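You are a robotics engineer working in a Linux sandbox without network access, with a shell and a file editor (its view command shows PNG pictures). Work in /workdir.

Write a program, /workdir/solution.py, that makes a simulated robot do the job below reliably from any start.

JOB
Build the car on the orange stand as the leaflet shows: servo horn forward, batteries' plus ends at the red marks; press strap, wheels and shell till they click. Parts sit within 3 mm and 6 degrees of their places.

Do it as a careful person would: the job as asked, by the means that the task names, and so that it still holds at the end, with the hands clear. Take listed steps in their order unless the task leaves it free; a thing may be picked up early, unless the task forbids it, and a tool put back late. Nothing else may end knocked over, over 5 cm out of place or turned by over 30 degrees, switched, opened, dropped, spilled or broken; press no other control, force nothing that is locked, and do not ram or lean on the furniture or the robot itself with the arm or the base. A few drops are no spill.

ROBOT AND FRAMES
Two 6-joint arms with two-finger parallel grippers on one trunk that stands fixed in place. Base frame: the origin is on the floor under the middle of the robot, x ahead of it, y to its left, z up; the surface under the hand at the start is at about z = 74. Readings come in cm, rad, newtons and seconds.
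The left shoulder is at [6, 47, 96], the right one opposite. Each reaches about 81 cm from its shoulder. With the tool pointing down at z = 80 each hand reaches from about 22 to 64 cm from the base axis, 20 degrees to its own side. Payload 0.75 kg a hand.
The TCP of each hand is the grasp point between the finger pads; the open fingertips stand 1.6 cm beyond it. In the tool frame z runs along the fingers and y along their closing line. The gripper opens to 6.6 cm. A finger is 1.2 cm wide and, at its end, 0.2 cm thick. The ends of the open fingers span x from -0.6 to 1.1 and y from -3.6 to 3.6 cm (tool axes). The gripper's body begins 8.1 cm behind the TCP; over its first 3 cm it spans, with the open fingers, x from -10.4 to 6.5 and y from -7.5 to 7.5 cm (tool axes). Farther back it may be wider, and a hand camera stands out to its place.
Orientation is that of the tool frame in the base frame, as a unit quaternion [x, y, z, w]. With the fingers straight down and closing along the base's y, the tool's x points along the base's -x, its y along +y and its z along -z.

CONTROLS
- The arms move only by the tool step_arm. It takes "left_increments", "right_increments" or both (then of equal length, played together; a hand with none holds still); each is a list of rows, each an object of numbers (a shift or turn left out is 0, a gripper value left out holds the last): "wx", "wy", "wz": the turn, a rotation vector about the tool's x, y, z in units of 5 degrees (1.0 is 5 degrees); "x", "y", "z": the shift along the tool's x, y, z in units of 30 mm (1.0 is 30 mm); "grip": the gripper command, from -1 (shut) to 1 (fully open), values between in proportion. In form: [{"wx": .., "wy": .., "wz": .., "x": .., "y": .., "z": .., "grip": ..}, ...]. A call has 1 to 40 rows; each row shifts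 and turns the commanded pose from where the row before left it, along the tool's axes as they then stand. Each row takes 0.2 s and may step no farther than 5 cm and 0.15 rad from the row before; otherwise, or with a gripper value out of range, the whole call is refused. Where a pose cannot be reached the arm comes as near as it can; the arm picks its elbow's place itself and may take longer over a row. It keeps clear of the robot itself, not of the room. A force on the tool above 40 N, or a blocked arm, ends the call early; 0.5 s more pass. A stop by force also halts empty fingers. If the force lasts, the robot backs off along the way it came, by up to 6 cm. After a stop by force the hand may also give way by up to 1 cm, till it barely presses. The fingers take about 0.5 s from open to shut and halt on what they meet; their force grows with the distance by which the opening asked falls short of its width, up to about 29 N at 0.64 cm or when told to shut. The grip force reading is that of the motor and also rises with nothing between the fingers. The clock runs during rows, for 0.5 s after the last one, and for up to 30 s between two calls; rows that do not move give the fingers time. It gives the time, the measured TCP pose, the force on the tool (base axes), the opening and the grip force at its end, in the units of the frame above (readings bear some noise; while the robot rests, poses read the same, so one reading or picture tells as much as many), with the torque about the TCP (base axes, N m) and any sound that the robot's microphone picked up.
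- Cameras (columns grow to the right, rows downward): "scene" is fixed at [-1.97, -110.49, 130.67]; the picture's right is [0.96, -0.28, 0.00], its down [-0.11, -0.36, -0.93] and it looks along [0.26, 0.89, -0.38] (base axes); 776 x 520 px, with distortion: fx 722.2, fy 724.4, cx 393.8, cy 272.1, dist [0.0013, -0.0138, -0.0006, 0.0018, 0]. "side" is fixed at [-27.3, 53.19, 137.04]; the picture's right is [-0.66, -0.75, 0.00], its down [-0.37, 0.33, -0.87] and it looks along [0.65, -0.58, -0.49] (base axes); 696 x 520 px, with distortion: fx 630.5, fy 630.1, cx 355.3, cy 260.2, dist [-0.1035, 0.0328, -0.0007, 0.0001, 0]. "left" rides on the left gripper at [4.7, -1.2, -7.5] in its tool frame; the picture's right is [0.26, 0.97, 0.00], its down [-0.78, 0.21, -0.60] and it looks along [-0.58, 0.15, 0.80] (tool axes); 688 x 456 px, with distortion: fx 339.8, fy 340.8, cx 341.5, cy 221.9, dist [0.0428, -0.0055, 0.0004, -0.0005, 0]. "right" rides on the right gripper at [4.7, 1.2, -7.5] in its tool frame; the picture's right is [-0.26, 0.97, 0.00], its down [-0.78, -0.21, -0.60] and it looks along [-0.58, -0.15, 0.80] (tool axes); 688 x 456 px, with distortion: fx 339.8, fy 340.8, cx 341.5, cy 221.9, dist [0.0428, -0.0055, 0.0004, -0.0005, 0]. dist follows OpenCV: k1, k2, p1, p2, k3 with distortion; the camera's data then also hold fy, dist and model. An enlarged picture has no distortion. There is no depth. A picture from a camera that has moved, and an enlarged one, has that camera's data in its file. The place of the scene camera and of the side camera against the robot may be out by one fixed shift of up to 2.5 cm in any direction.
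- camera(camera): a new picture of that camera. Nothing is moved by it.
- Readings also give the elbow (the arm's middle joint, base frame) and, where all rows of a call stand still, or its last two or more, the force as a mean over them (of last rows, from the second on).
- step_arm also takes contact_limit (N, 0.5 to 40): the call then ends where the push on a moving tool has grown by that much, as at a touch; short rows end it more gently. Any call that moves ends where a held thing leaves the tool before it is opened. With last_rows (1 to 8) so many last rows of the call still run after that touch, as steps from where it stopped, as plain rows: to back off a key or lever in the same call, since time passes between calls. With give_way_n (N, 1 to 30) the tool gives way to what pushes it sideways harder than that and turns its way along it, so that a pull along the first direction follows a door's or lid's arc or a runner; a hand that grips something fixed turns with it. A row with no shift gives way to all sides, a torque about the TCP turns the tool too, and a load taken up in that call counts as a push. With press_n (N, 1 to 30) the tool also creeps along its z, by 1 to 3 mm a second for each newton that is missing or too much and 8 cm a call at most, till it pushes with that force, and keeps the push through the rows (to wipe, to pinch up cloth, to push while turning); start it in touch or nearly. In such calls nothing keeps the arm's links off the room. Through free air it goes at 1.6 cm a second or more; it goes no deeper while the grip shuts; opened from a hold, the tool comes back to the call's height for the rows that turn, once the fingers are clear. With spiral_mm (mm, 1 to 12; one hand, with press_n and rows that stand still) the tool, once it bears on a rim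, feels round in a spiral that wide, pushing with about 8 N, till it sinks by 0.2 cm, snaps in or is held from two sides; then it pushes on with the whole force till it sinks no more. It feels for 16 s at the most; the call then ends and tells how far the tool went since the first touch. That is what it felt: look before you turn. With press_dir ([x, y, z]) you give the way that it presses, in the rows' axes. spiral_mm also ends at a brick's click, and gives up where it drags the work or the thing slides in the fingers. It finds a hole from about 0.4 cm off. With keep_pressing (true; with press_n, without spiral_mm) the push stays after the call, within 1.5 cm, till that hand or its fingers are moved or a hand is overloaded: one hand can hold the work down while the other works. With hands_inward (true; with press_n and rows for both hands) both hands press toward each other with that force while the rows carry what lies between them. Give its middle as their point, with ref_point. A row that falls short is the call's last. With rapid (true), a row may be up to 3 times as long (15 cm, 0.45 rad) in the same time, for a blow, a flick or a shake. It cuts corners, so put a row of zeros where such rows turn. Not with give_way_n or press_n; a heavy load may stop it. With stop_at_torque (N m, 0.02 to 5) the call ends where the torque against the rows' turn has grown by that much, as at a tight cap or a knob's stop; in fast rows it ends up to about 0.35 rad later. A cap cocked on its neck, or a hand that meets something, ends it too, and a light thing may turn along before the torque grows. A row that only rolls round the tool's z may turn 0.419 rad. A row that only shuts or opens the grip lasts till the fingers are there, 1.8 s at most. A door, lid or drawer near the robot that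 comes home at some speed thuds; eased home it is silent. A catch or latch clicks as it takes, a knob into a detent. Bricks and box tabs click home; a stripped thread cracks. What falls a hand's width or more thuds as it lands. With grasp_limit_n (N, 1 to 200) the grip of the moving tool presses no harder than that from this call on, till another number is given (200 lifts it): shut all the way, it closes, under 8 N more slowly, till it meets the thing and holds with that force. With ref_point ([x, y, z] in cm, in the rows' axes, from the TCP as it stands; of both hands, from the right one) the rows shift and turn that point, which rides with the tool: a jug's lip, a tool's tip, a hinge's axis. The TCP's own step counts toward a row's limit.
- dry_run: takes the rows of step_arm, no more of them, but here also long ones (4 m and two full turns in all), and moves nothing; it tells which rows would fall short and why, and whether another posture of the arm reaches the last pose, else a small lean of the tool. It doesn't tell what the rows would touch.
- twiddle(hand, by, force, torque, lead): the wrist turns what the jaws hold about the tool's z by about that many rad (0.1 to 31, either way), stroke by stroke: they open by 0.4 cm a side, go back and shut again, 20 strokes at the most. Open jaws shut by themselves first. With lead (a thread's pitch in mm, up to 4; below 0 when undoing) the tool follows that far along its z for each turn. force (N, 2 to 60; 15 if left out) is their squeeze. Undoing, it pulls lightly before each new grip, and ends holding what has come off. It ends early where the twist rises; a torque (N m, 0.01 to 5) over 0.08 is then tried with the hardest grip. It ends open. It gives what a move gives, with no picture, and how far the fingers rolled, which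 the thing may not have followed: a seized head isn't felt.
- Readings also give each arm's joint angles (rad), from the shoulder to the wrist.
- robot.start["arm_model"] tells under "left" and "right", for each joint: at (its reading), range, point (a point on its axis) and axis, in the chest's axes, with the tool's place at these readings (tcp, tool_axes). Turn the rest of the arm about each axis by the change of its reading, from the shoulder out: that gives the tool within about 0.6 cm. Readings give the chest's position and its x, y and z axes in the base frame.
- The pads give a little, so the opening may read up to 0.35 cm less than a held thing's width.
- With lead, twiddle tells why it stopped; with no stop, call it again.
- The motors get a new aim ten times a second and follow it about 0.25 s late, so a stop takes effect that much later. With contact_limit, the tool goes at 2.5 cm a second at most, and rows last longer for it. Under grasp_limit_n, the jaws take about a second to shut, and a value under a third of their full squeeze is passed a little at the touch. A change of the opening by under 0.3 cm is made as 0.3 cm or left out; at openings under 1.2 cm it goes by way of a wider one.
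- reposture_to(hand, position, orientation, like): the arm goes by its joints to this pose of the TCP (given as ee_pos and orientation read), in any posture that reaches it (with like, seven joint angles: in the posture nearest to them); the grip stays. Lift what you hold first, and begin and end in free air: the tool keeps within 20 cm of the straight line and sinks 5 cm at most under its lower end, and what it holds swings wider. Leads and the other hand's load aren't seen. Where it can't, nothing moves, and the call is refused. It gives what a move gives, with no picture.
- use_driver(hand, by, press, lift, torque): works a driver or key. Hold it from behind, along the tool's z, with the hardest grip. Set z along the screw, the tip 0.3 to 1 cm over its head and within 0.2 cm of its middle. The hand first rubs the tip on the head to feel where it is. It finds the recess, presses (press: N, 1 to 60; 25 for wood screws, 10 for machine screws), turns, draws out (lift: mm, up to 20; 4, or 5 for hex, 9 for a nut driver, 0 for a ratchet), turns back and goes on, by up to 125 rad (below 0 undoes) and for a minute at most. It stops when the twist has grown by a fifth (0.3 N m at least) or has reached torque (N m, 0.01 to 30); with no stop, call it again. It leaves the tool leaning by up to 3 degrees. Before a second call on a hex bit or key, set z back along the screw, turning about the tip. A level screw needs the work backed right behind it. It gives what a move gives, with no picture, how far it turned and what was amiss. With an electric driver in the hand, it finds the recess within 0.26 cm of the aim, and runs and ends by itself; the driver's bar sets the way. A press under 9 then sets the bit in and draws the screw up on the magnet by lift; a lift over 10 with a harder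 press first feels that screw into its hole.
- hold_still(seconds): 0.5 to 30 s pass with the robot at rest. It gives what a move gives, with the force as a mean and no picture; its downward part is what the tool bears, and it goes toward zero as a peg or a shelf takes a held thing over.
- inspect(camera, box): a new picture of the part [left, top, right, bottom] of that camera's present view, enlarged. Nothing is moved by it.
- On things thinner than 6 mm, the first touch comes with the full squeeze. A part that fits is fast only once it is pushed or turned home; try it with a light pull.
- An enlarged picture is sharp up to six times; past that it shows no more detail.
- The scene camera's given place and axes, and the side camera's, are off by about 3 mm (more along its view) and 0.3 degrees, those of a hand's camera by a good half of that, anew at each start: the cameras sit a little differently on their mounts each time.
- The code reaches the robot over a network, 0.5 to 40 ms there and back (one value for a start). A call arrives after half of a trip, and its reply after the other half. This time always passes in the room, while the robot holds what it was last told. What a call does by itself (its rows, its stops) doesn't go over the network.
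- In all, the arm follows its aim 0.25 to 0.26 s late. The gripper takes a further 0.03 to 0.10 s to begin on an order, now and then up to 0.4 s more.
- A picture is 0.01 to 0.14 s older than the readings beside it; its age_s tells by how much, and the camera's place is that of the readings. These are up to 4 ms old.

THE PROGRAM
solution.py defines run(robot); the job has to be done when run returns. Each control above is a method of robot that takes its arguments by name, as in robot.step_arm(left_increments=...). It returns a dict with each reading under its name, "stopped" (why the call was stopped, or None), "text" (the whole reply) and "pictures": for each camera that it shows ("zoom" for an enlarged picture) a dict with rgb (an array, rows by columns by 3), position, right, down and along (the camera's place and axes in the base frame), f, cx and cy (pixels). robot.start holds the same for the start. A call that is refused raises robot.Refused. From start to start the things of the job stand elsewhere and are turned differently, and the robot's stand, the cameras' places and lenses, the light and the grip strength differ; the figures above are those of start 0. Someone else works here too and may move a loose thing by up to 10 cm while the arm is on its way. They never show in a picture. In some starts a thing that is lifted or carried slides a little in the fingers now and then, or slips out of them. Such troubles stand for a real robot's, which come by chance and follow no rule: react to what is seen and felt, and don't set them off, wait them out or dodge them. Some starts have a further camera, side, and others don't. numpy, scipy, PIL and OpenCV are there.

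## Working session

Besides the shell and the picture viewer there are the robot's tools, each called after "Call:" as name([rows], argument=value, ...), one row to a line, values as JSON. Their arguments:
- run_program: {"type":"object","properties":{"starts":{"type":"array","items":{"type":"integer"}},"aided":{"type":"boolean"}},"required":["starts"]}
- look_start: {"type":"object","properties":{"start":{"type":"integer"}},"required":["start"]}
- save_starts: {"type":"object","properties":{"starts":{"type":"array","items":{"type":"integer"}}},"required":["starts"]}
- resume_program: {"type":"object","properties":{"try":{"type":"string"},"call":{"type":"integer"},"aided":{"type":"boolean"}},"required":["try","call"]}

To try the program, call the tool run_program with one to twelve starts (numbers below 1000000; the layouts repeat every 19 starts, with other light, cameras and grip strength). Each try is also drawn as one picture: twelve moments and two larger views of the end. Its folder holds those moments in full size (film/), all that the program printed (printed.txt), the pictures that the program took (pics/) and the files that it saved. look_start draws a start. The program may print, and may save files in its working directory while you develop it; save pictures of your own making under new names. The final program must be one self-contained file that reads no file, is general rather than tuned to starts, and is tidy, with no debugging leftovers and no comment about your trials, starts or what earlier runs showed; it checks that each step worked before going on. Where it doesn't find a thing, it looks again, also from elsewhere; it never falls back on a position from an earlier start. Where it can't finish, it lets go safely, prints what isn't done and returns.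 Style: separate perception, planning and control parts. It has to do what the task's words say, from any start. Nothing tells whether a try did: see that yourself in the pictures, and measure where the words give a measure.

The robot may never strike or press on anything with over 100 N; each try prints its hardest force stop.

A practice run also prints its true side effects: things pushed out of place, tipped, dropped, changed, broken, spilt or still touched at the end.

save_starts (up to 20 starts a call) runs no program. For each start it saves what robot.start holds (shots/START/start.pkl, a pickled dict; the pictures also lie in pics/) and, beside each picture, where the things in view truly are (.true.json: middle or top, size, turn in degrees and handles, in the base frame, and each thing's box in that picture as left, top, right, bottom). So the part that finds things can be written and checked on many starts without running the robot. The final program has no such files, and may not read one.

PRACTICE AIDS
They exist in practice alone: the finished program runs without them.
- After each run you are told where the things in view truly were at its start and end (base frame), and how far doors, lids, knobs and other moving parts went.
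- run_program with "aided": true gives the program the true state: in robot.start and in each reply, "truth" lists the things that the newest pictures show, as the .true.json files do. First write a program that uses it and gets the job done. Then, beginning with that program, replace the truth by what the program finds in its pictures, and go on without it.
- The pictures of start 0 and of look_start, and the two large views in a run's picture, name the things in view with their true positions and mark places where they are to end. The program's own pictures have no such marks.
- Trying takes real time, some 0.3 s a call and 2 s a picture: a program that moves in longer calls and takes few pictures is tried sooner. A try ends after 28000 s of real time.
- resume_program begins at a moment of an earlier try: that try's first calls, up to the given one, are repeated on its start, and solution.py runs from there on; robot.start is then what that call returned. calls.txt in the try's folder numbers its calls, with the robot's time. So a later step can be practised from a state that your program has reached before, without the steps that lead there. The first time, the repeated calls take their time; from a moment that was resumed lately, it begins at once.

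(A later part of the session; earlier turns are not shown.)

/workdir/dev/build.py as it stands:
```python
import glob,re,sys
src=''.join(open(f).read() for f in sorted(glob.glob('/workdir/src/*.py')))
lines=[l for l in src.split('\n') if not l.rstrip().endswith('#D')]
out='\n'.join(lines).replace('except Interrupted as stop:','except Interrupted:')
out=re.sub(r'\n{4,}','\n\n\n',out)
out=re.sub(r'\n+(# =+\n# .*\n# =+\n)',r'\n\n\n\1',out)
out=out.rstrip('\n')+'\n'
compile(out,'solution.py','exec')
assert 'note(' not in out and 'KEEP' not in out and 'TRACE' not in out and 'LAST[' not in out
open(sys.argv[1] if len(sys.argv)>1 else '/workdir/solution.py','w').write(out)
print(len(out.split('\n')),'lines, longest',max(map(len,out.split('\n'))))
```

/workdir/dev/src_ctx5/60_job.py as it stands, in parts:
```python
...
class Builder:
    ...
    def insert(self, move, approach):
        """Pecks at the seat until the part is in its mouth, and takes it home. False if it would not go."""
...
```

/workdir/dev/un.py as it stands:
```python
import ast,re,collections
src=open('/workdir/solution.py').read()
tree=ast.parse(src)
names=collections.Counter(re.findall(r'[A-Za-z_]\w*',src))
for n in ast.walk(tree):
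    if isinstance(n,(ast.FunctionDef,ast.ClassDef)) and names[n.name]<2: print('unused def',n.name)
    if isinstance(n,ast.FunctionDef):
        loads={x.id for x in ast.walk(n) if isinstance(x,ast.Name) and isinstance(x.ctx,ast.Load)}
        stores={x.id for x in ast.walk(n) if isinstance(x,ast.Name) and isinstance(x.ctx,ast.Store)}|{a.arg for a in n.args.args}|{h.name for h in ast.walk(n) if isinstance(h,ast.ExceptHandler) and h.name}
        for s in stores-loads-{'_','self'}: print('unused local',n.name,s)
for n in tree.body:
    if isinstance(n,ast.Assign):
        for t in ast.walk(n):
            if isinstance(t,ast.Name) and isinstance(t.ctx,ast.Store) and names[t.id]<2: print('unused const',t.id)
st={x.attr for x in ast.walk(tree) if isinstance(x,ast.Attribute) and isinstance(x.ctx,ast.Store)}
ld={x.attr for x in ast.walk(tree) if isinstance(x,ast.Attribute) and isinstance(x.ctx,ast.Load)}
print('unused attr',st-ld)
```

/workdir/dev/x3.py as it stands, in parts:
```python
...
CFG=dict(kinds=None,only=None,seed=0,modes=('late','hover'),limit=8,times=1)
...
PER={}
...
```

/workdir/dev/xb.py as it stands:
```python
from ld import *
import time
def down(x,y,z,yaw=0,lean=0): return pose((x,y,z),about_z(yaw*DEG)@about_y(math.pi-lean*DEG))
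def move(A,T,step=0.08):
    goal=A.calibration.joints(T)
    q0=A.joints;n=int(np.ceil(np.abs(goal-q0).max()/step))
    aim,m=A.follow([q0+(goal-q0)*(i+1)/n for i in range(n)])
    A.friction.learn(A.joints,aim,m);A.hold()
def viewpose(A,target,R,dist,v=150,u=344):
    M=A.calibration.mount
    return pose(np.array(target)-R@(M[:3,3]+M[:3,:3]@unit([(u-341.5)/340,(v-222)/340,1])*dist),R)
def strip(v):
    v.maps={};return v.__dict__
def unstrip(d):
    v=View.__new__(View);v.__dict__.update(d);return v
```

```bash
cd /workdir; cat > solution.py <<'E'
import sys; sys.path.insert(0,'/workdir/dev')
from x3 import run, CFG, PER, x1
x1.WALL[0]=900
M=('late','hover','carry','carry')
PER.update({4: dict(only=['shell'], times=3, limit=8, modes=M, seed=0),
            9: dict(only=['motor','strap','servo'], times=1, limit=8, modes=M, seed=5),
            6: dict(only=['wheel'], times=1, limit=8, modes=M, seed=5),
            14: dict(only=['battery'], times=1, limit=8, modes=M, seed=5)})
E
cat dev/dl.py
```

```text
import sys,glob,re
for d in sorted(glob.glob(f'/workdir/runs/{sys.argv[1]}_start*'),key=lambda d:int(d.split('start')[1])):
    if len(sys.argv)>2 and d.split('start')[1] not in sys.argv[2:]: continue
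    print('==',d.split('/')[-1]);last=None;n=0
    for l in open(d+'/log.txt'):
        l=l.rstrip()
        if l.startswith('@@'): o=l[:230]
        elif l.startswith('##'):
            w=l.split();i=w.index('from');o='   '+w[i-2][0].upper()+('!' if w[i-1]=='True' else '~')+' '+re.sub(r' call.*','',' '.join(w[i+1:]))
        elif l.startswith('!!'):
            if 'forced' in l: continue
            o='     '+l[:70]
        elif l.startswith('   askew'): o='     '+re.sub(r'\[\(.*','',l)[:90]
        elif 'Traceback' in l or 'Error' in l: o=l
        else: continue
        k=re.sub(r'[-\d. ]','',o)
        if k==last: n+=1;continue
        if n: print('        (x%d more)'%n)
        n=0;last=k;print(o)
```

Call:
run_program(starts=[4,9,6,14], aided=true)

```text
start 4: the program ran to its end; ended at 310 s after 182 calls; force stops 0; side effects: none; picture: runs/057_start4/film.png
truly, at the start (base frame, cm): club motor middle [27.8, 23.4, 74.8], turned -47.0 degrees; steering servo middle [39.9, 9.2, 74.9], turned -14.0 degrees; race battery middle [43.5, -19.6, 74.9], turned 90.0 degrees; race battery middle [43.5, -23.8, 74.9], turned 90.0 degrees; race battery middle [43.5, -28.0, 74.9], turned 90.0 degrees; race battery middle [43.5, -32.2, 74.9], turned 90.0 degrees; motor strap middle [26.9, -1.1, 74.6], turned -51.0 degrees; race wheel middle [29.5, -19.7, 75.6], turned 0.0 degrees; race wheel middle [29.5, -24.3, 75.6], turned 0.0 degrees; race wheel middle [29.5, 14.3, 75.6], turned -180.0 degrees; race wheel middle [29.5, 9.7, 75.6], turned -180.0 degrees; blue body shell middle [46.4, 27.0, 75.9], turned 107.0 degrees; model car leaflet middle [55.8, -5.7, 88.3], turned -91.0 degrees
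truly, at the end (base frame, cm): club motor middle [27.8, 23.4, 74.8], turned -47.0 degrees; steering servo middle [39.9, 9.2, 74.9], turned -14.0 degrees; race battery middle [43.5, -19.6, 74.9], turned 90.0 degrees; race battery middle [43.5, -23.8, 74.9], turned 90.0 degrees; race battery middle [43.5, -28.0, 74.9], turned 90.0 degrees; race battery middle [43.5, -32.2, 74.9], turned 90.0 degrees; motor strap middle [26.9, -1.1, 74.6], turned -51.0 degrees; race wheel middle [29.5, -19.7, 75.6], turned 0.0 degrees; race wheel middle [29.5, -24.3, 75.6], turned 0.0 degrees; race wheel middle [29.5, 14.3, 75.6], turned -180.0 degrees; race wheel middle [29.5, 9.7, 75.6], turned -180.0 degrees; blue body shell middle [38.7, -5.0, 81.1], turned 90.0 degrees; white paint pot middle [53.8, -52.8, 76.2], turned -87.0 degrees; green paint pot middle [53.0, -58.0, 76.2], turned -85.0 degrees; junior prize cup middle [46.5, -72.5, 78.9], turned -81.0 degrees; red paint pot middle [58.5, -50.5, 76.2], turned -110.0 degrees
Setback at the body shell: forced drop
Setback at the body shell: forced drop
The car is built.
time 169 sim 310.4 moves 4 setbacks 2 MB 275

start 9: the program ran to its end; ended at 901 s after 386 calls; force stops 0; side effects: none; picture: runs/057_start9/film.png
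truly, at the start (base frame, cm): club motor middle [43.8, 10.7, 74.8], turned -172.0 degrees; steering servo middle [37.7, 12.0, 74.9], turned 126.0 degrees; race battery middle [43.5, -14.6, 74.9], turned 90.0 degrees; race battery middle [43.5, -18.8, 74.9], turned 90.0 degrees; race battery middle [43.5, -23.0, 74.9], turned 90.0 degrees; race battery middle [43.5, -27.2, 74.9], turned 90.0 degrees; motor strap middle [51.1, 22.4, 74.6], turned 95.0 degrees; race wheel middle [29.5, -14.7, 75.6], turned 0.0 degrees; race wheel middle [29.5, -19.3, 75.6], turned 0.0 degrees; race wheel middle [29.5, 19.3, 75.6], turned -180.0 degrees; race wheel middle [29.5, 14.7, 75.6], turned -180.0 degrees; blue body shell middle [39.6, 30.5, 75.9], turned -150.0 degrees; model car leaflet middle [56.2, -2.2, 88.3], turned -91.0 degrees
truly, at the end (base frame, cm): club motor middle [42.2, 0.0, 80.0], turned 180.0 degrees; steering servo middle [34.0, 0.0, 80.2], turned 90.0 degrees; race battery middle [43.5, -14.6, 74.9], turned 90.0 degrees; race battery middle [43.5, -18.8, 74.9], turned 90.0 degrees; race battery middle [43.5, -23.0, 74.9], turned 90.0 degrees; race battery middle [43.5, -27.2, 74.9], turned 90.0 degrees; motor strap middle [41.8, 0.0, 80.4], turned 90.0 degrees; race wheel middle [29.5, -14.7, 75.6], turned 0.0 degrees; race wheel middle [29.5, -19.3, 75.6], turned 0.0 degrees; race wheel middle [29.5, 19.3, 75.6], turned -180.0 degrees; race wheel middle [29.5, 14.7, 75.6], turned -180.0 degrees; blue body shell middle [39.6, 30.5, 75.9], turned -150.0 degrees; white paint pot middle [53.8, -47.8, 76.2], turned -87.0 degrees; green paint pot middle [53.0, -53.0, 76.2], turned -85.0 degrees; junior prize cup middle [46.5, -67.5, 78.9], turned -81.0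 degrees; red paint pot middle [58.5, -45.5, 76.2], turned -110.0 degrees
Setback at the motor: forced drop
Setback at the motor strap: forced drop
Setback at the steering servo: forced drop
Setback at the steering servo: the servo has moved
Setback at the steering servo: the servo has moved
Setback at the steering servo: the servo has moved
The car is built.
time 602 sim 900.7 moves 14 setbacks 6 MB 247

start 6: the program ran to its end; ended at 640 s after 324 calls; force stops 0; side effects: none; picture: runs/057_start6/film.png
truly, at the start (base frame, cm): club motor middle [29.3, -9.3, 74.8], turned 150.0 degrees; steering servo middle [36.9, -4.7, 74.9], turned -153.0 degrees; race battery middle [43.5, -29.6, 74.9], turned 90.0 degrees; race battery middle [43.5, -33.8, 74.9], turned 90.0 degrees; race battery middle [43.5, -38.0, 74.9], turned 90.0 degrees; race battery middle [43.5, -42.2, 74.9], turned 90.0 degrees; motor strap middle [45.0, -23.0, 74.6], turned -62.0 degrees; race wheel middle [29.5, -29.7, 75.6], turned 0.0 degrees; race wheel middle [29.5, -34.3, 75.6], turned 0.0 degrees; race wheel middle [29.5, 4.3, 75.6], turned 180.0 degrees; race wheel middle [29.5, -0.3, 75.6], turned 180.0 degrees; blue body shell middle [37.2, 14.9, 75.9], turned -127.0 degrees; model car leaflet middle [55.8, -8.6, 88.3], turned -90.0 degrees
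truly, at the end (base frame, cm): club motor middle [29.3, -9.3, 74.8], turned 150.0 degrees; steering servo middle [36.9, -4.7, 74.9], turned -153.0 degrees; race battery middle [43.5, -29.6, 74.9], turned 90.0 degrees; race battery middle [43.5, -33.8, 74.9], turned 90.0 degrees; race battery middle [43.5, -38.0, 74.9], turned 90.0 degrees; race battery middle [43.5, -42.2, 74.9], turned 90.0 degrees; motor strap middle [45.0, -23.0, 74.6], turned -62.0 degrees; race wheel middle [34.1, -18.0, 80.0], turned 0.0 degrees; race wheel middle [43.5, -12.0, 80.0], turned 0.0 degrees; race wheel middle [34.1, -12.0, 80.0], turned 180.0 degrees; race wheel middle [43.5, -18.0, 80.0], turned 0.0 degrees; blue body shell middle [37.2, 14.9, 75.9], turned -127.0 degrees; white paint pot middle [53.8, -62.8, 76.2], turned -87.0 degrees; red paint pot middle [58.5, -60.5, 76.2], turned -110.0 degrees; green paint pot middle [53.0, -68.0, 76.2], turned -85.0 degrees; blue paint pot middle [59.2, -65.0, 76.2], turned -115.0 degrees
Setback at the front left wheel: forced drop
Setback at the front left wheel: the wheel has moved
Setback at the rear left wheel: forced drop
Setback at the rear left wheel: the wheel has moved
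Setback at the front right wheel: forced drop
Setback at the rear right wheel: the wheel has moved
Setback at the rear right wheel: forced drop
The car is built.
time 391 sim 640.3 moves 12 setbacks 7 MB 254

start 14: the program ran to its end; ended at 668 s after 373 calls; force stops 0; side effects: none; picture: runs/057_start14/film.png
truly, at the start (base frame, cm): club motor middle [34.3, 0.0, 74.8], turned -159.0 degrees; steering servo middle [45.3, 19.0, 74.9], turned -10.0 degrees; race battery middle [53.5, -19.6, 74.9], turned 90.0 degrees; race battery middle [53.5, -23.8, 74.9], turned 90.0 degrees; race battery middle [53.5, -28.0, 74.9], turned 90.0 degrees; race battery middle [53.5, -32.2, 74.9], turned 90.0 degrees; motor strap middle [49.4, 7.6, 74.6], turned 41.0 degrees; race wheel middle [39.5, -19.7, 75.6], turned 0.0 degrees; race wheel middle [39.5, -24.3, 75.6], turned 0.0 degrees; race wheel middle [39.5, 14.3, 75.6], turned 180.0 degrees; race wheel middle [39.5, 9.7, 75.6], turned 180.0 degrees; blue body shell middle [56.8, 30.2, 75.9], turned 5.0 degrees; model car leaflet middle [65.4, -7.4, 88.3], turned -88.0 degrees
truly, at the end (base frame, cm): club motor middle [34.3, 0.0, 74.8], turned -159.0 degrees; steering servo middle [45.3, 19.0, 74.9], turned -10.0 degrees; race battery middle [47.7, -3.0, 79.8], turned -90.0 degrees; race battery middle [47.8, -4.3, 79.8], turned 91.0 degrees; race battery middle [47.7, -5.7, 79.8], turned 90.0 degrees; race battery middle [47.8, -7.1, 79.8], turned -90.0 degrees; motor strap middle [49.4, 7.6, 74.6], turned 41.0 degrees; race wheel middle [39.5, -19.7, 75.6], turned 0.0 degrees; race wheel middle [39.5, -24.3, 75.6], turned 0.0 degrees; race wheel middle [39.5, 14.3, 75.6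], turned 180.0 degrees; race wheel middle [39.5, 9.7, 75.6], turned 180.0 degrees; blue body shell middle [56.8, 30.2, 75.9], turned 5.0 degrees; white paint pot middle [63.8, -52.8, 76.2], turned -87.0 degrees; green paint pot middle [63.0, -58.0, 76.2], turned -85.0 degrees; junior prize cup middle [56.5, -72.5, 78.9], turned -81.0 degrees; red paint pot middle [68.5, -50.5, 76.2], turned -110.0 degrees
Setback at the battery in bay 1: forced drop
Setback at the battery in bay 3: forced drop
Setback at the battery in bay 2: forced drop
Setback at the battery in bay 4: forced drop
Setback at the battery in bay 4: the battery does not go in
The car is built.
time 374 sim 667.9 moves 10 setbacks 5 MB 290
```

```bash
cd /workdir; python dev/dl.py 057 | cut -c1-230 | head -150
```

```text
== 057_start4
@@ cfg 4 {'only': ['shell'], 'times': 3, 'limit': 8, 'modes': ('late', 'hover', 'carry', 'carry'), 'seed': 0}
   L~ [48.84 26.97 74. ] to [38. 3. 74.] cost 4.47
   R! [38. 3. 74.] to [41.22 -5. 79.24] cost 2.34
@@ drop body shell carry tool [-2.14  8.03  5.96] [(-8.3, 7.9, 1.9, 0, 90.0)] t 88
   R! [37.89 2.9 74. ] to [41.22 -5. 79.24] cost 1.96
@@ drop body shell hover tool [ 0.88 -0.04  4.06] [(-5.0, 0.0, 7.2, 0, 90.0)] t 121
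        askew shell [41.13 -4.99 79.45] yaw 0 up 1.00  0.92 0.63 0.99 
   R! [41.13 -4.99 79.45] to [41.22 -5. 79.24] cost 0.53
== 057_start6
@@ cfg 6 {'only': ['wheel'], 'times': 1, 'limit': 8, 'modes': ('late', 'hover', 'carry', 'carry'), 'seed': 5}
   R! [30.01 -2.31 75.63] to [ 34.57 -20.02 80.06] cost 1.32
@@ drop front left wheel carry tool [-5.43  7.21 -1.59] [(-9.2, -14.7, 1.6, 90, 0.0), (-9.2, -19.3, 1.6, 90, 0.0), (-9.2, 19.3, 1.6, 90, 180.0), (-5.8, 8.3, 1.3, 90, 22.0)] t 65
   R! [33.41 -8.73 75.24] to [ 34.57 -20.02 80.06] cost 1.35
     !! Setback the wheel has moved call 37
   R! [ 30.02 -31.66 75.63] to [ 34.57 -20.02 80.06] cost 1.37
        (x1 more)
@@ drop rear left wheel hover tool [ 4.97 -4.56  0.48] [(-4.6, -3.0, 6.0, 90, 0.0), (-9.2, -19.3, 1.6, 90, 0.0), (-9.2, 19.3, 1.6, 90, 180.0), (4.9, -5.0, 1.3, 90, 0.0)] t 135
   R! [ 44.1 -21.97 75.24] to [ 43.99 -20. 80.05] cost 0.65
     !! Setback the wheel has moved call 84
   R! [ 44.05 -21.96 75.24] to [ 43.99 -20. 80.05] cost 0.53
        (x1 more)
@@ drop front right wheel carry tool [ -7.65 -16.81  -1.62] [(-4.6, -3.0, 6.0, 90, 0.0), (-5.5, -18.8, 0.5, 180, -162.0), (-9.2, 19.3, 1.6, 90, 180.0), (4.8, -3.0, 6.0, 90, 0.0)] t 195
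   R! [30.01 2.29 75.63] to [ 34.57 -14.02 80.06] cost 1.56
   R~ [ 33.81 -35.91 74.49] to [ 35.78 -37.5 75.26] cost 12.90
     !! Setback the wheel has moved call 152
   R~ [ 33.7 -35.8 74.51] to [ 35.11 -34.81 75.26] cost 15.05
   R! [ 35. -35. 75.24] to [ 43.99 -13.98 80.06] cost 0.12
@@ drop rear right wheel hover tool [4.89 4.24 0.33] [(-4.6, -3.0, 6.0, 90, 0.0), (5.1, 5.0, 1.3, 90, 1.0), (-4.6, 3.0, 6.0, 90, 180.0), (4.8, -3.0, 6.0, 90, 0.0)] t 361
   R! [ 44.29 -12. 75.24] to [ 44. -13.97 80.06] cost 0.13
== 057_start9
@@ cfg 9 {'only': ['motor', 'strap', 'servo'], 'times': 1, 'limit': 8, 'modes': ('late', 'hover', 'carry', 'carry'), 'seed': 5}
   L! [41.83 11.75 74.77] to [40.42 1. 80.21] cost 2.86
@@ drop motor carry tool [4.9  7.22 3.46] [(6.4, 8.5, 0.8, 0, -168.0)] t 58
        askew motor None 
        askew motor [39.7   1.84 81.03] yaw -177 up 0.77  0.25 0.54 1.00 
        (x1 more)
        askew flat [43.15  9.53 75.  ] yaw 12 up -0.00  0.43 0.66 1.00 True
        askew motor None 
        askew motor [32.52  1.9  79.76] yaw 146 up 0.90  0.29 0.63 0.90 
        (x1 more)
        askew flat [43.17  9.47 74.77] yaw 11 up 1.00  0.72 0.65 1.00 True
   L! [43.17 9.47 74.77] to [40.42 1. 80.21] cost 2.35
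        (x1 more)
@@ drop motor strap carry tool [ 3.1  -0.16  3.87] [(3.0, 10.9, 0.6, 180, -10.0)] t 175
   L~ [40.2 11.93 74.63] to [37.29 17.38 74.78] cost 66.86
        (x1 more)
   L! [35.5 17.5 74.64] to [40.29 0.99 80.4 ] cost 2.65
        (x1 more)
@@ drop steering servo carry tool [-1.49  7.06  3.84] [(-3.4, 8.3, 0.8, 90, -22.0)] t 316
   L~ [33.88 9.41 74.79] to [25. 1. 74.79] cost 104.60
   R~ [25. 1. 74.79] to [25. -5.5 74.79] cost 14.09
     !! Setback the servo has moved call 177
   L~ [24.72 0.85 75. ] to [26. 0. 75.] cost 105.76
     !! Setback the servo has moved call 180
   R~ [24.73 0.88 74.78] to [25. -5.5 74.79] cost 14.09
        (x1 more)
   R! [26. -7.5 74.85] to [32.51 0.99 80.08] cost 0.30
     !! Setback the servo has moved call 219
   R! [25.67 -7.9 74.84] to [32.51 0.99 80.08] cost 0.31
== 057_start14
@@ cfg 14 {'only': ['battery'], 'times': 1, 'limit': 8, 'modes': ('late', 'hover', 'carry', 'carry'), 'seed': 5}
   R! [ 54.1 -32.22 74.92] to [47.96 -7.07 80.26] cost 1.92
@@ drop battery in bay 1 hover tool [-1.82 -1.99  2.02] [(4.8, -14.6, 0.9, 90, 90.0), (4.8, -18.8, 0.9, 90, 90.0), (4.8, -23.0, 0.9, 90, 90.0), (-0.9, -2.1, 5.8, 90, -91.0)] t 73
        askew battery [48.19 -7.06 79.92] yaw 179 up 0.99  0.91 0.67 0.97 
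   R~ [ 54.13 -23.84 74.92] to [ 46.5 -25. 74.52] cost 4.37
   R! [ 46.5 -25. 74.52] to [47.97 -4.32 80.27] cost 1.72
@@ drop battery in bay 3 carry tool [ -0.68 -10.81  -2.66] [(4.8, -14.6, 0.9, 90, 90.0), (-0.9, -13.3, 0.5, 90, 103.0), (4.8, -23.0, 0.9, 90, 90.0), (-0.9, -2.1, 5.8, 90, -91.0)] t 133
   R! [ 48.26 -18.31 74.52] to [47.97 -4.32 80.27] cost 1.76
        (x1 more)
@@ drop battery in bay 2 late tool [-0.25 -0.95  4.02] [(4.8, -14.6, 0.9, 90, 90.0), (-0.9, 0.7, 5.8, 90, 91.0), (-0.4, -0.7, 6.2, 79, 83.0), (-0.9, -2.1, 5.8, 90, -90.0)] t 185
        askew battery [48.82 -5.69 80.33] yaw 0 up 0.96  0.81 0.53 1.00 
   R! [48.82 -5.69 80.33] to [48.43 -5.68 80.28] cost 3.78
        (x1 more)
@@ drop battery in bay 4 late tool [0.88 0.3  3.85] [(2.0, -5.5, 0.5, 90, 77.0), (-0.9, 0.7, 5.8, 90, 91.0), (-1.0, -0.7, 5.8, 90, 90.0), (-0.9, -2.1, 5.8, 90, -90.0)] t 258
        askew battery [ 51.31 -10.41  74.44] yaw -12 up 1.00  0.77 0.48 1.00 
        askew flat [ 51.25 -10.47  74.5 ] yaw -12 up 1.00  0.65 0.43 1.00 False
   R~ [ 51.31 -10.41 74.44] to [37.5 -3.5 74.52] cost 8.93
   L! [37.5 -3.5 74.52] to [48.42 -2.95 80.28] cost 6.31
     !! Setback the battery does not go in call 201
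   L! [37.14 -3.55 74.52] to [48.41 -2.94 80.29] cost 5.69
```

```bash
cd /workdir/dev; python build.py; python un.py; wc -l /workdir/solution.py; diff /workdir/solution.py sol_053.py; ls /workdir
```

```text
2357 lines, longest 145
unused def run
unused attr set()
2356 /workdir/solution.py
2142d2141
<                 print(f"Setback at the {step.title}: {trouble}")
dev
pics
runs
shots
solution.py
src
start0
```

Call:
run_program(starts=[201,202,203,204])

```text
start 201: the program ran to its end; ended at 909 s after 521 calls; force stops 0; side effects: none; picture: runs/058_start201/film.png
truly, at the start (base frame, cm): club motor middle [30.6, -9.4, 74.8], turned 179.0 degrees; steering servo middle [43.3, -3.6, 74.9], turned 54.0 degrees; race battery middle [43.5, -29.6, 74.9], turned 90.0 degrees; race battery middle [43.5, -33.8, 74.9], turned 90.0 degrees; race battery middle [43.5, -38.0, 74.9], turned 90.0 degrees; race battery middle [43.5, -42.2, 74.9], turned 90.0 degrees; motor strap middle [35.3, -27.1, 74.6], turned -175.0 degrees; race wheel middle [29.5, -29.7, 75.6], turned 0.0 degrees; race wheel middle [29.5, -34.3, 75.6], turned 0.0 degrees; race wheel middle [29.5, 4.3, 75.6], turned 180.0 degrees; race wheel middle [29.5, -0.3, 75.6], turned 180.0 degrees; blue body shell middle [38.1, 15.8, 75.9], turned -31.0 degrees; model car leaflet middle [56.4, -15.0, 88.3], turned -90.0 degrees; white paint pot middle [53.8, -62.8, 76.2], turned -87.0 degrees; red paint pot middle [58.5, -60.5, 76.2], turned -110.0 degrees; green paint pot middle [53.0, -68.0, 76.2], turned -85.0 degrees
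truly, at the end (base frame, cm): club motor middle [42.1, -15.0, 80.0], turned -179.0 degrees; steering servo middle [34.0, -15.0, 80.2], turned 90.0 degrees; race battery middle [37.7, -14.3, 79.8], turned -90.0 degrees; race battery middle [37.7, -12.9, 79.8], turned 90.0 degrees; race battery middle [37.7, -15.7, 79.8], turned 90.0 degrees; race battery middle [37.8, -17.1, 79.8], turned -90.0 degrees; motor strap middle [41.8, -15.0, 80.4], turned 91.0 degrees; race wheel middle [34.1, -18.0, 80.0], turned 0.0 degrees; race wheel middle [43.5, -18.0, 80.0], turned 0.0 degrees; race wheel middle [43.5, -12.0, 80.0], turned -180.0 degrees; race wheel middle [34.1, -12.0, 80.0], turned 180.0 degrees; blue body shell middle [38.7, -15.0, 81.1], turned 90.0 degrees; white paint pot middle [53.8, -62.8, 76.2], turned -87.0 degrees; red paint pot middle [58.5, -60.5, 76.2], turned -110.0 degrees; green paint pot middle [53.0, -68.0, 76.2], turned -85.0 degrees; blue paint pot middle [59.2, -65.0, 76.2], turned -115.0 degrees
The car is built.

start 202: the program ran to its end; ended at 1173 s after 640 calls; force stops 0; side effects: none; picture: runs/058_start202/film.png
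truly, at the start (base frame, cm): club motor middle [50.1, 0.3, 74.8], turned -166.0 degrees; steering servo middle [36.9, -8.8, 74.9], turned -175.0 degrees; race battery middle [53.5, -29.6, 74.9], turned 90.0 degrees; race battery middle [53.5, -33.8, 74.9], turned 90.0 degrees; race battery middle [53.5, -38.0, 74.9], turned 90.0 degrees; race battery middle [53.5, -42.2, 74.9], turned 90.0 degrees; motor strap middle [32.8, -1.9, 74.6], turned -10.0 degrees; race wheel middle [39.5, -29.7, 75.6], turned 0.0 degrees; race wheel middle [39.5, -34.3, 75.6], turned 0.0 degrees; race wheel middle [39.5, 4.3, 75.6], turned 180.0 degrees; race wheel middle [39.5, -0.3, 75.6], turned 180.0 degrees; blue body shell middle [58.0, 18.1, 75.9], turned -1.0 degrees; model car leaflet middle [65.6, -19.4, 88.3], turned -89.0 degrees
truly, at the end (base frame, cm): club motor middle [52.1, -15.0, 80.0], turned 180.0 degrees; steering servo middle [44.0, -15.0, 80.2], turned 90.0 degrees; race battery middle [47.7, -17.1, 79.8], turned -90.0 degrees; race battery middle [47.7, -15.7, 79.8], turned 90.0 degrees; race battery middle [47.7, -13.0, 79.8], turned 90.0 degrees; race battery middle [47.8, -14.4, 79.8], turned -90.0 degrees; motor strap middle [51.8, -15.0, 80.4], turned -89.0 degrees; race wheel middle [44.1, -18.0, 80.0], turned 0.0 degrees; race wheel middle [53.5, -18.0, 80.0], turned 0.0 degrees; race wheel middle [53.5, -12.0, 80.0], turned -180.0 degrees; race wheel middle [44.1, -12.0, 80.0], turned -180.0 degrees; blue body shell middle [48.7, -15.0, 81.1], turned 89.0 degrees; white paint pot middle [63.8, -62.8, 76.2], turned -87.0 degrees; green paint pot middle [63.0, -68.0, 76.2], turned -85.0 degrees; model car leaflet middle [65.6, -19.4, 88.3], turned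 -89.0 degrees
Setback at the battery in bay 3: the battery does not go in
Setback at the front left wheel: the wheel does not go in
The car is built.

start 203: the program ran to its end; ended at 1725 s after 925 calls; force stops 1, the hardest at 40 N; side effects: none; picture: runs/058_start203/film.png
truly, at the start (base frame, cm): club motor middle [36.4, 13.9, 74.8], turned -9.0 degrees; steering servo middle [49.0, -1.7, 74.9], turned 13.0 degrees; race battery middle [53.5, -24.6, 74.9], turned 90.0 degrees; race battery middle [53.5, -28.8, 74.9], turned 90.0 degrees; race battery middle [53.5, -33.0, 74.9], turned 90.0 degrees; race battery middle [53.5, -37.2, 74.9], turned 90.0 degrees; motor strap middle [53.3, 3.7, 74.6], turned -114.0 degrees; race wheel middle [39.5, -24.7, 75.6], turned 0.0 degrees; race wheel middle [39.5, -29.3, 75.6], turned 0.0 degrees; race wheel middle [39.5, 9.3, 75.6], turned 180.0 degrees; race wheel middle [39.5, 4.7, 75.6], turned 180.0 degrees; blue body shell middle [51.2, 22.3, 75.9], turned -52.0 degrees; model car leaflet middle [66.4, -10.0, 88.3], turned -90.0 degrees
truly, at the end (base frame, cm): club motor middle [52.2, -10.0, 80.0], turned -180.0 degrees; steering servo middle [44.0, -10.0, 80.2], turned 89.0 degrees; race battery middle [47.7, -10.7, 79.8], turned 90.0 degrees; race battery middle [47.7, -7.9, 79.8], turned 90.0 degrees; race battery middle [47.8, -9.3, 79.8], turned 90.0 degrees; race battery middle [47.8, -12.0, 79.8], turned -90.0 degrees; motor strap middle [51.8, -10.0, 80.4], turned -90.0 degrees; race wheel middle [44.1, -13.0, 80.0], turned 0.0 degrees; race wheel middle [53.5, -13.0, 80.0], turned 0.0 degrees; race wheel middle [53.5, -7.0, 80.0], turned -180.0 degrees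; race wheel middle [44.1, -7.0, 80.0], turned -180.0 degrees; blue body shell middle [48.7, -10.0, 81.1], turned 90.0 degrees; white paint pot middle [63.8, -57.8, 76.2], turned -87.0 degrees; green paint pot middle [63.0, -63.0, 76.2], turned -85.0 degrees; junior prize cup middle [56.5, -77.5, 78.9], turned -81.0 degrees
Setback at the motor: the motor is not where it was
Setback at the motor: the motor has moved
Setback at the front left wheel: the wheel does not go in
The car is built.

start 204: the program ran to its end; ended at 1213 s after 625 calls; force stops 0; side effects: none; picture: runs/058_start204/film.png
truly, at the start (base frame, cm): club motor middle [34.3, 0.0, 74.8], turned -159.0 degrees; steering servo middle [45.3, 19.1, 74.9], turned -10.0 degrees; race battery middle [53.5, -19.6, 74.9], turned 90.0 degrees; race battery middle [53.5, -23.8, 74.9], turned 90.0 degrees; race battery middle [53.5, -28.0, 74.9], turned 90.0 degrees; race battery middle [53.5, -32.2, 74.9], turned 90.0 degrees; motor strap middle [49.4, 7.6, 74.6], turned 41.0 degrees; race wheel middle [39.5, -19.7, 75.6], turned 0.0 degrees; race wheel middle [39.5, -24.3, 75.6], turned 0.0 degrees; race wheel middle [39.5, 14.3, 75.6], turned -180.0 degrees; race wheel middle [39.5, 9.7, 75.6], turned -180.0 degrees; blue body shell middle [56.8, 30.2, 75.9], turned 6.0 degrees; model car leaflet middle [65.4, -7.3, 88.3], turned -88.0 degrees
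truly, at the end (base frame, cm): club motor middle [52.1, -5.0, 80.0], turned 180.0 degrees; steering servo middle [44.1, -5.0, 80.2], turned 90.0 degrees; race battery middle [47.7, -2.9, 79.8], turned 90.0 degrees; race battery middle [47.8, -4.3, 79.8], turned -90.0 degrees; race battery middle [47.7, -5.6, 79.8], turned 90.0 degrees; race battery middle [47.8, -7.0, 79.8], turned -90.0 degrees; motor strap middle [51.8, -5.0, 80.4], turned -90.0 degrees; race wheel middle [44.1, -8.0, 80.0], turned 0.0 degrees; race wheel middle [53.5, -8.0, 80.0], turned 0.0 degrees; race wheel middle [44.1, -2.0, 80.0], turned -180.0 degrees; race wheel middle [53.5, -2.0, 80.0], turned -180.0 degrees; blue body shell middle [48.7, -5.0, 81.1], turned 90.0 degrees; white paint pot middle [63.8, -52.8, 76.2], turned -87.0 degrees; green paint pot middle [63.0, -58.0, 76.2], turned -85.0 degrees; junior prize cup middle [56.5, -72.5, 78.9], turned -81.0 degrees; red paint pot middle [68.5, -50.5, 76.2], turned -110.0 degrees
Setback at the motor: the motor has moved
Setback at the motor: the motor has moved
Setback at the motor: the motor has moved
Setback at the motor: the motor has moved
The car is built.
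```

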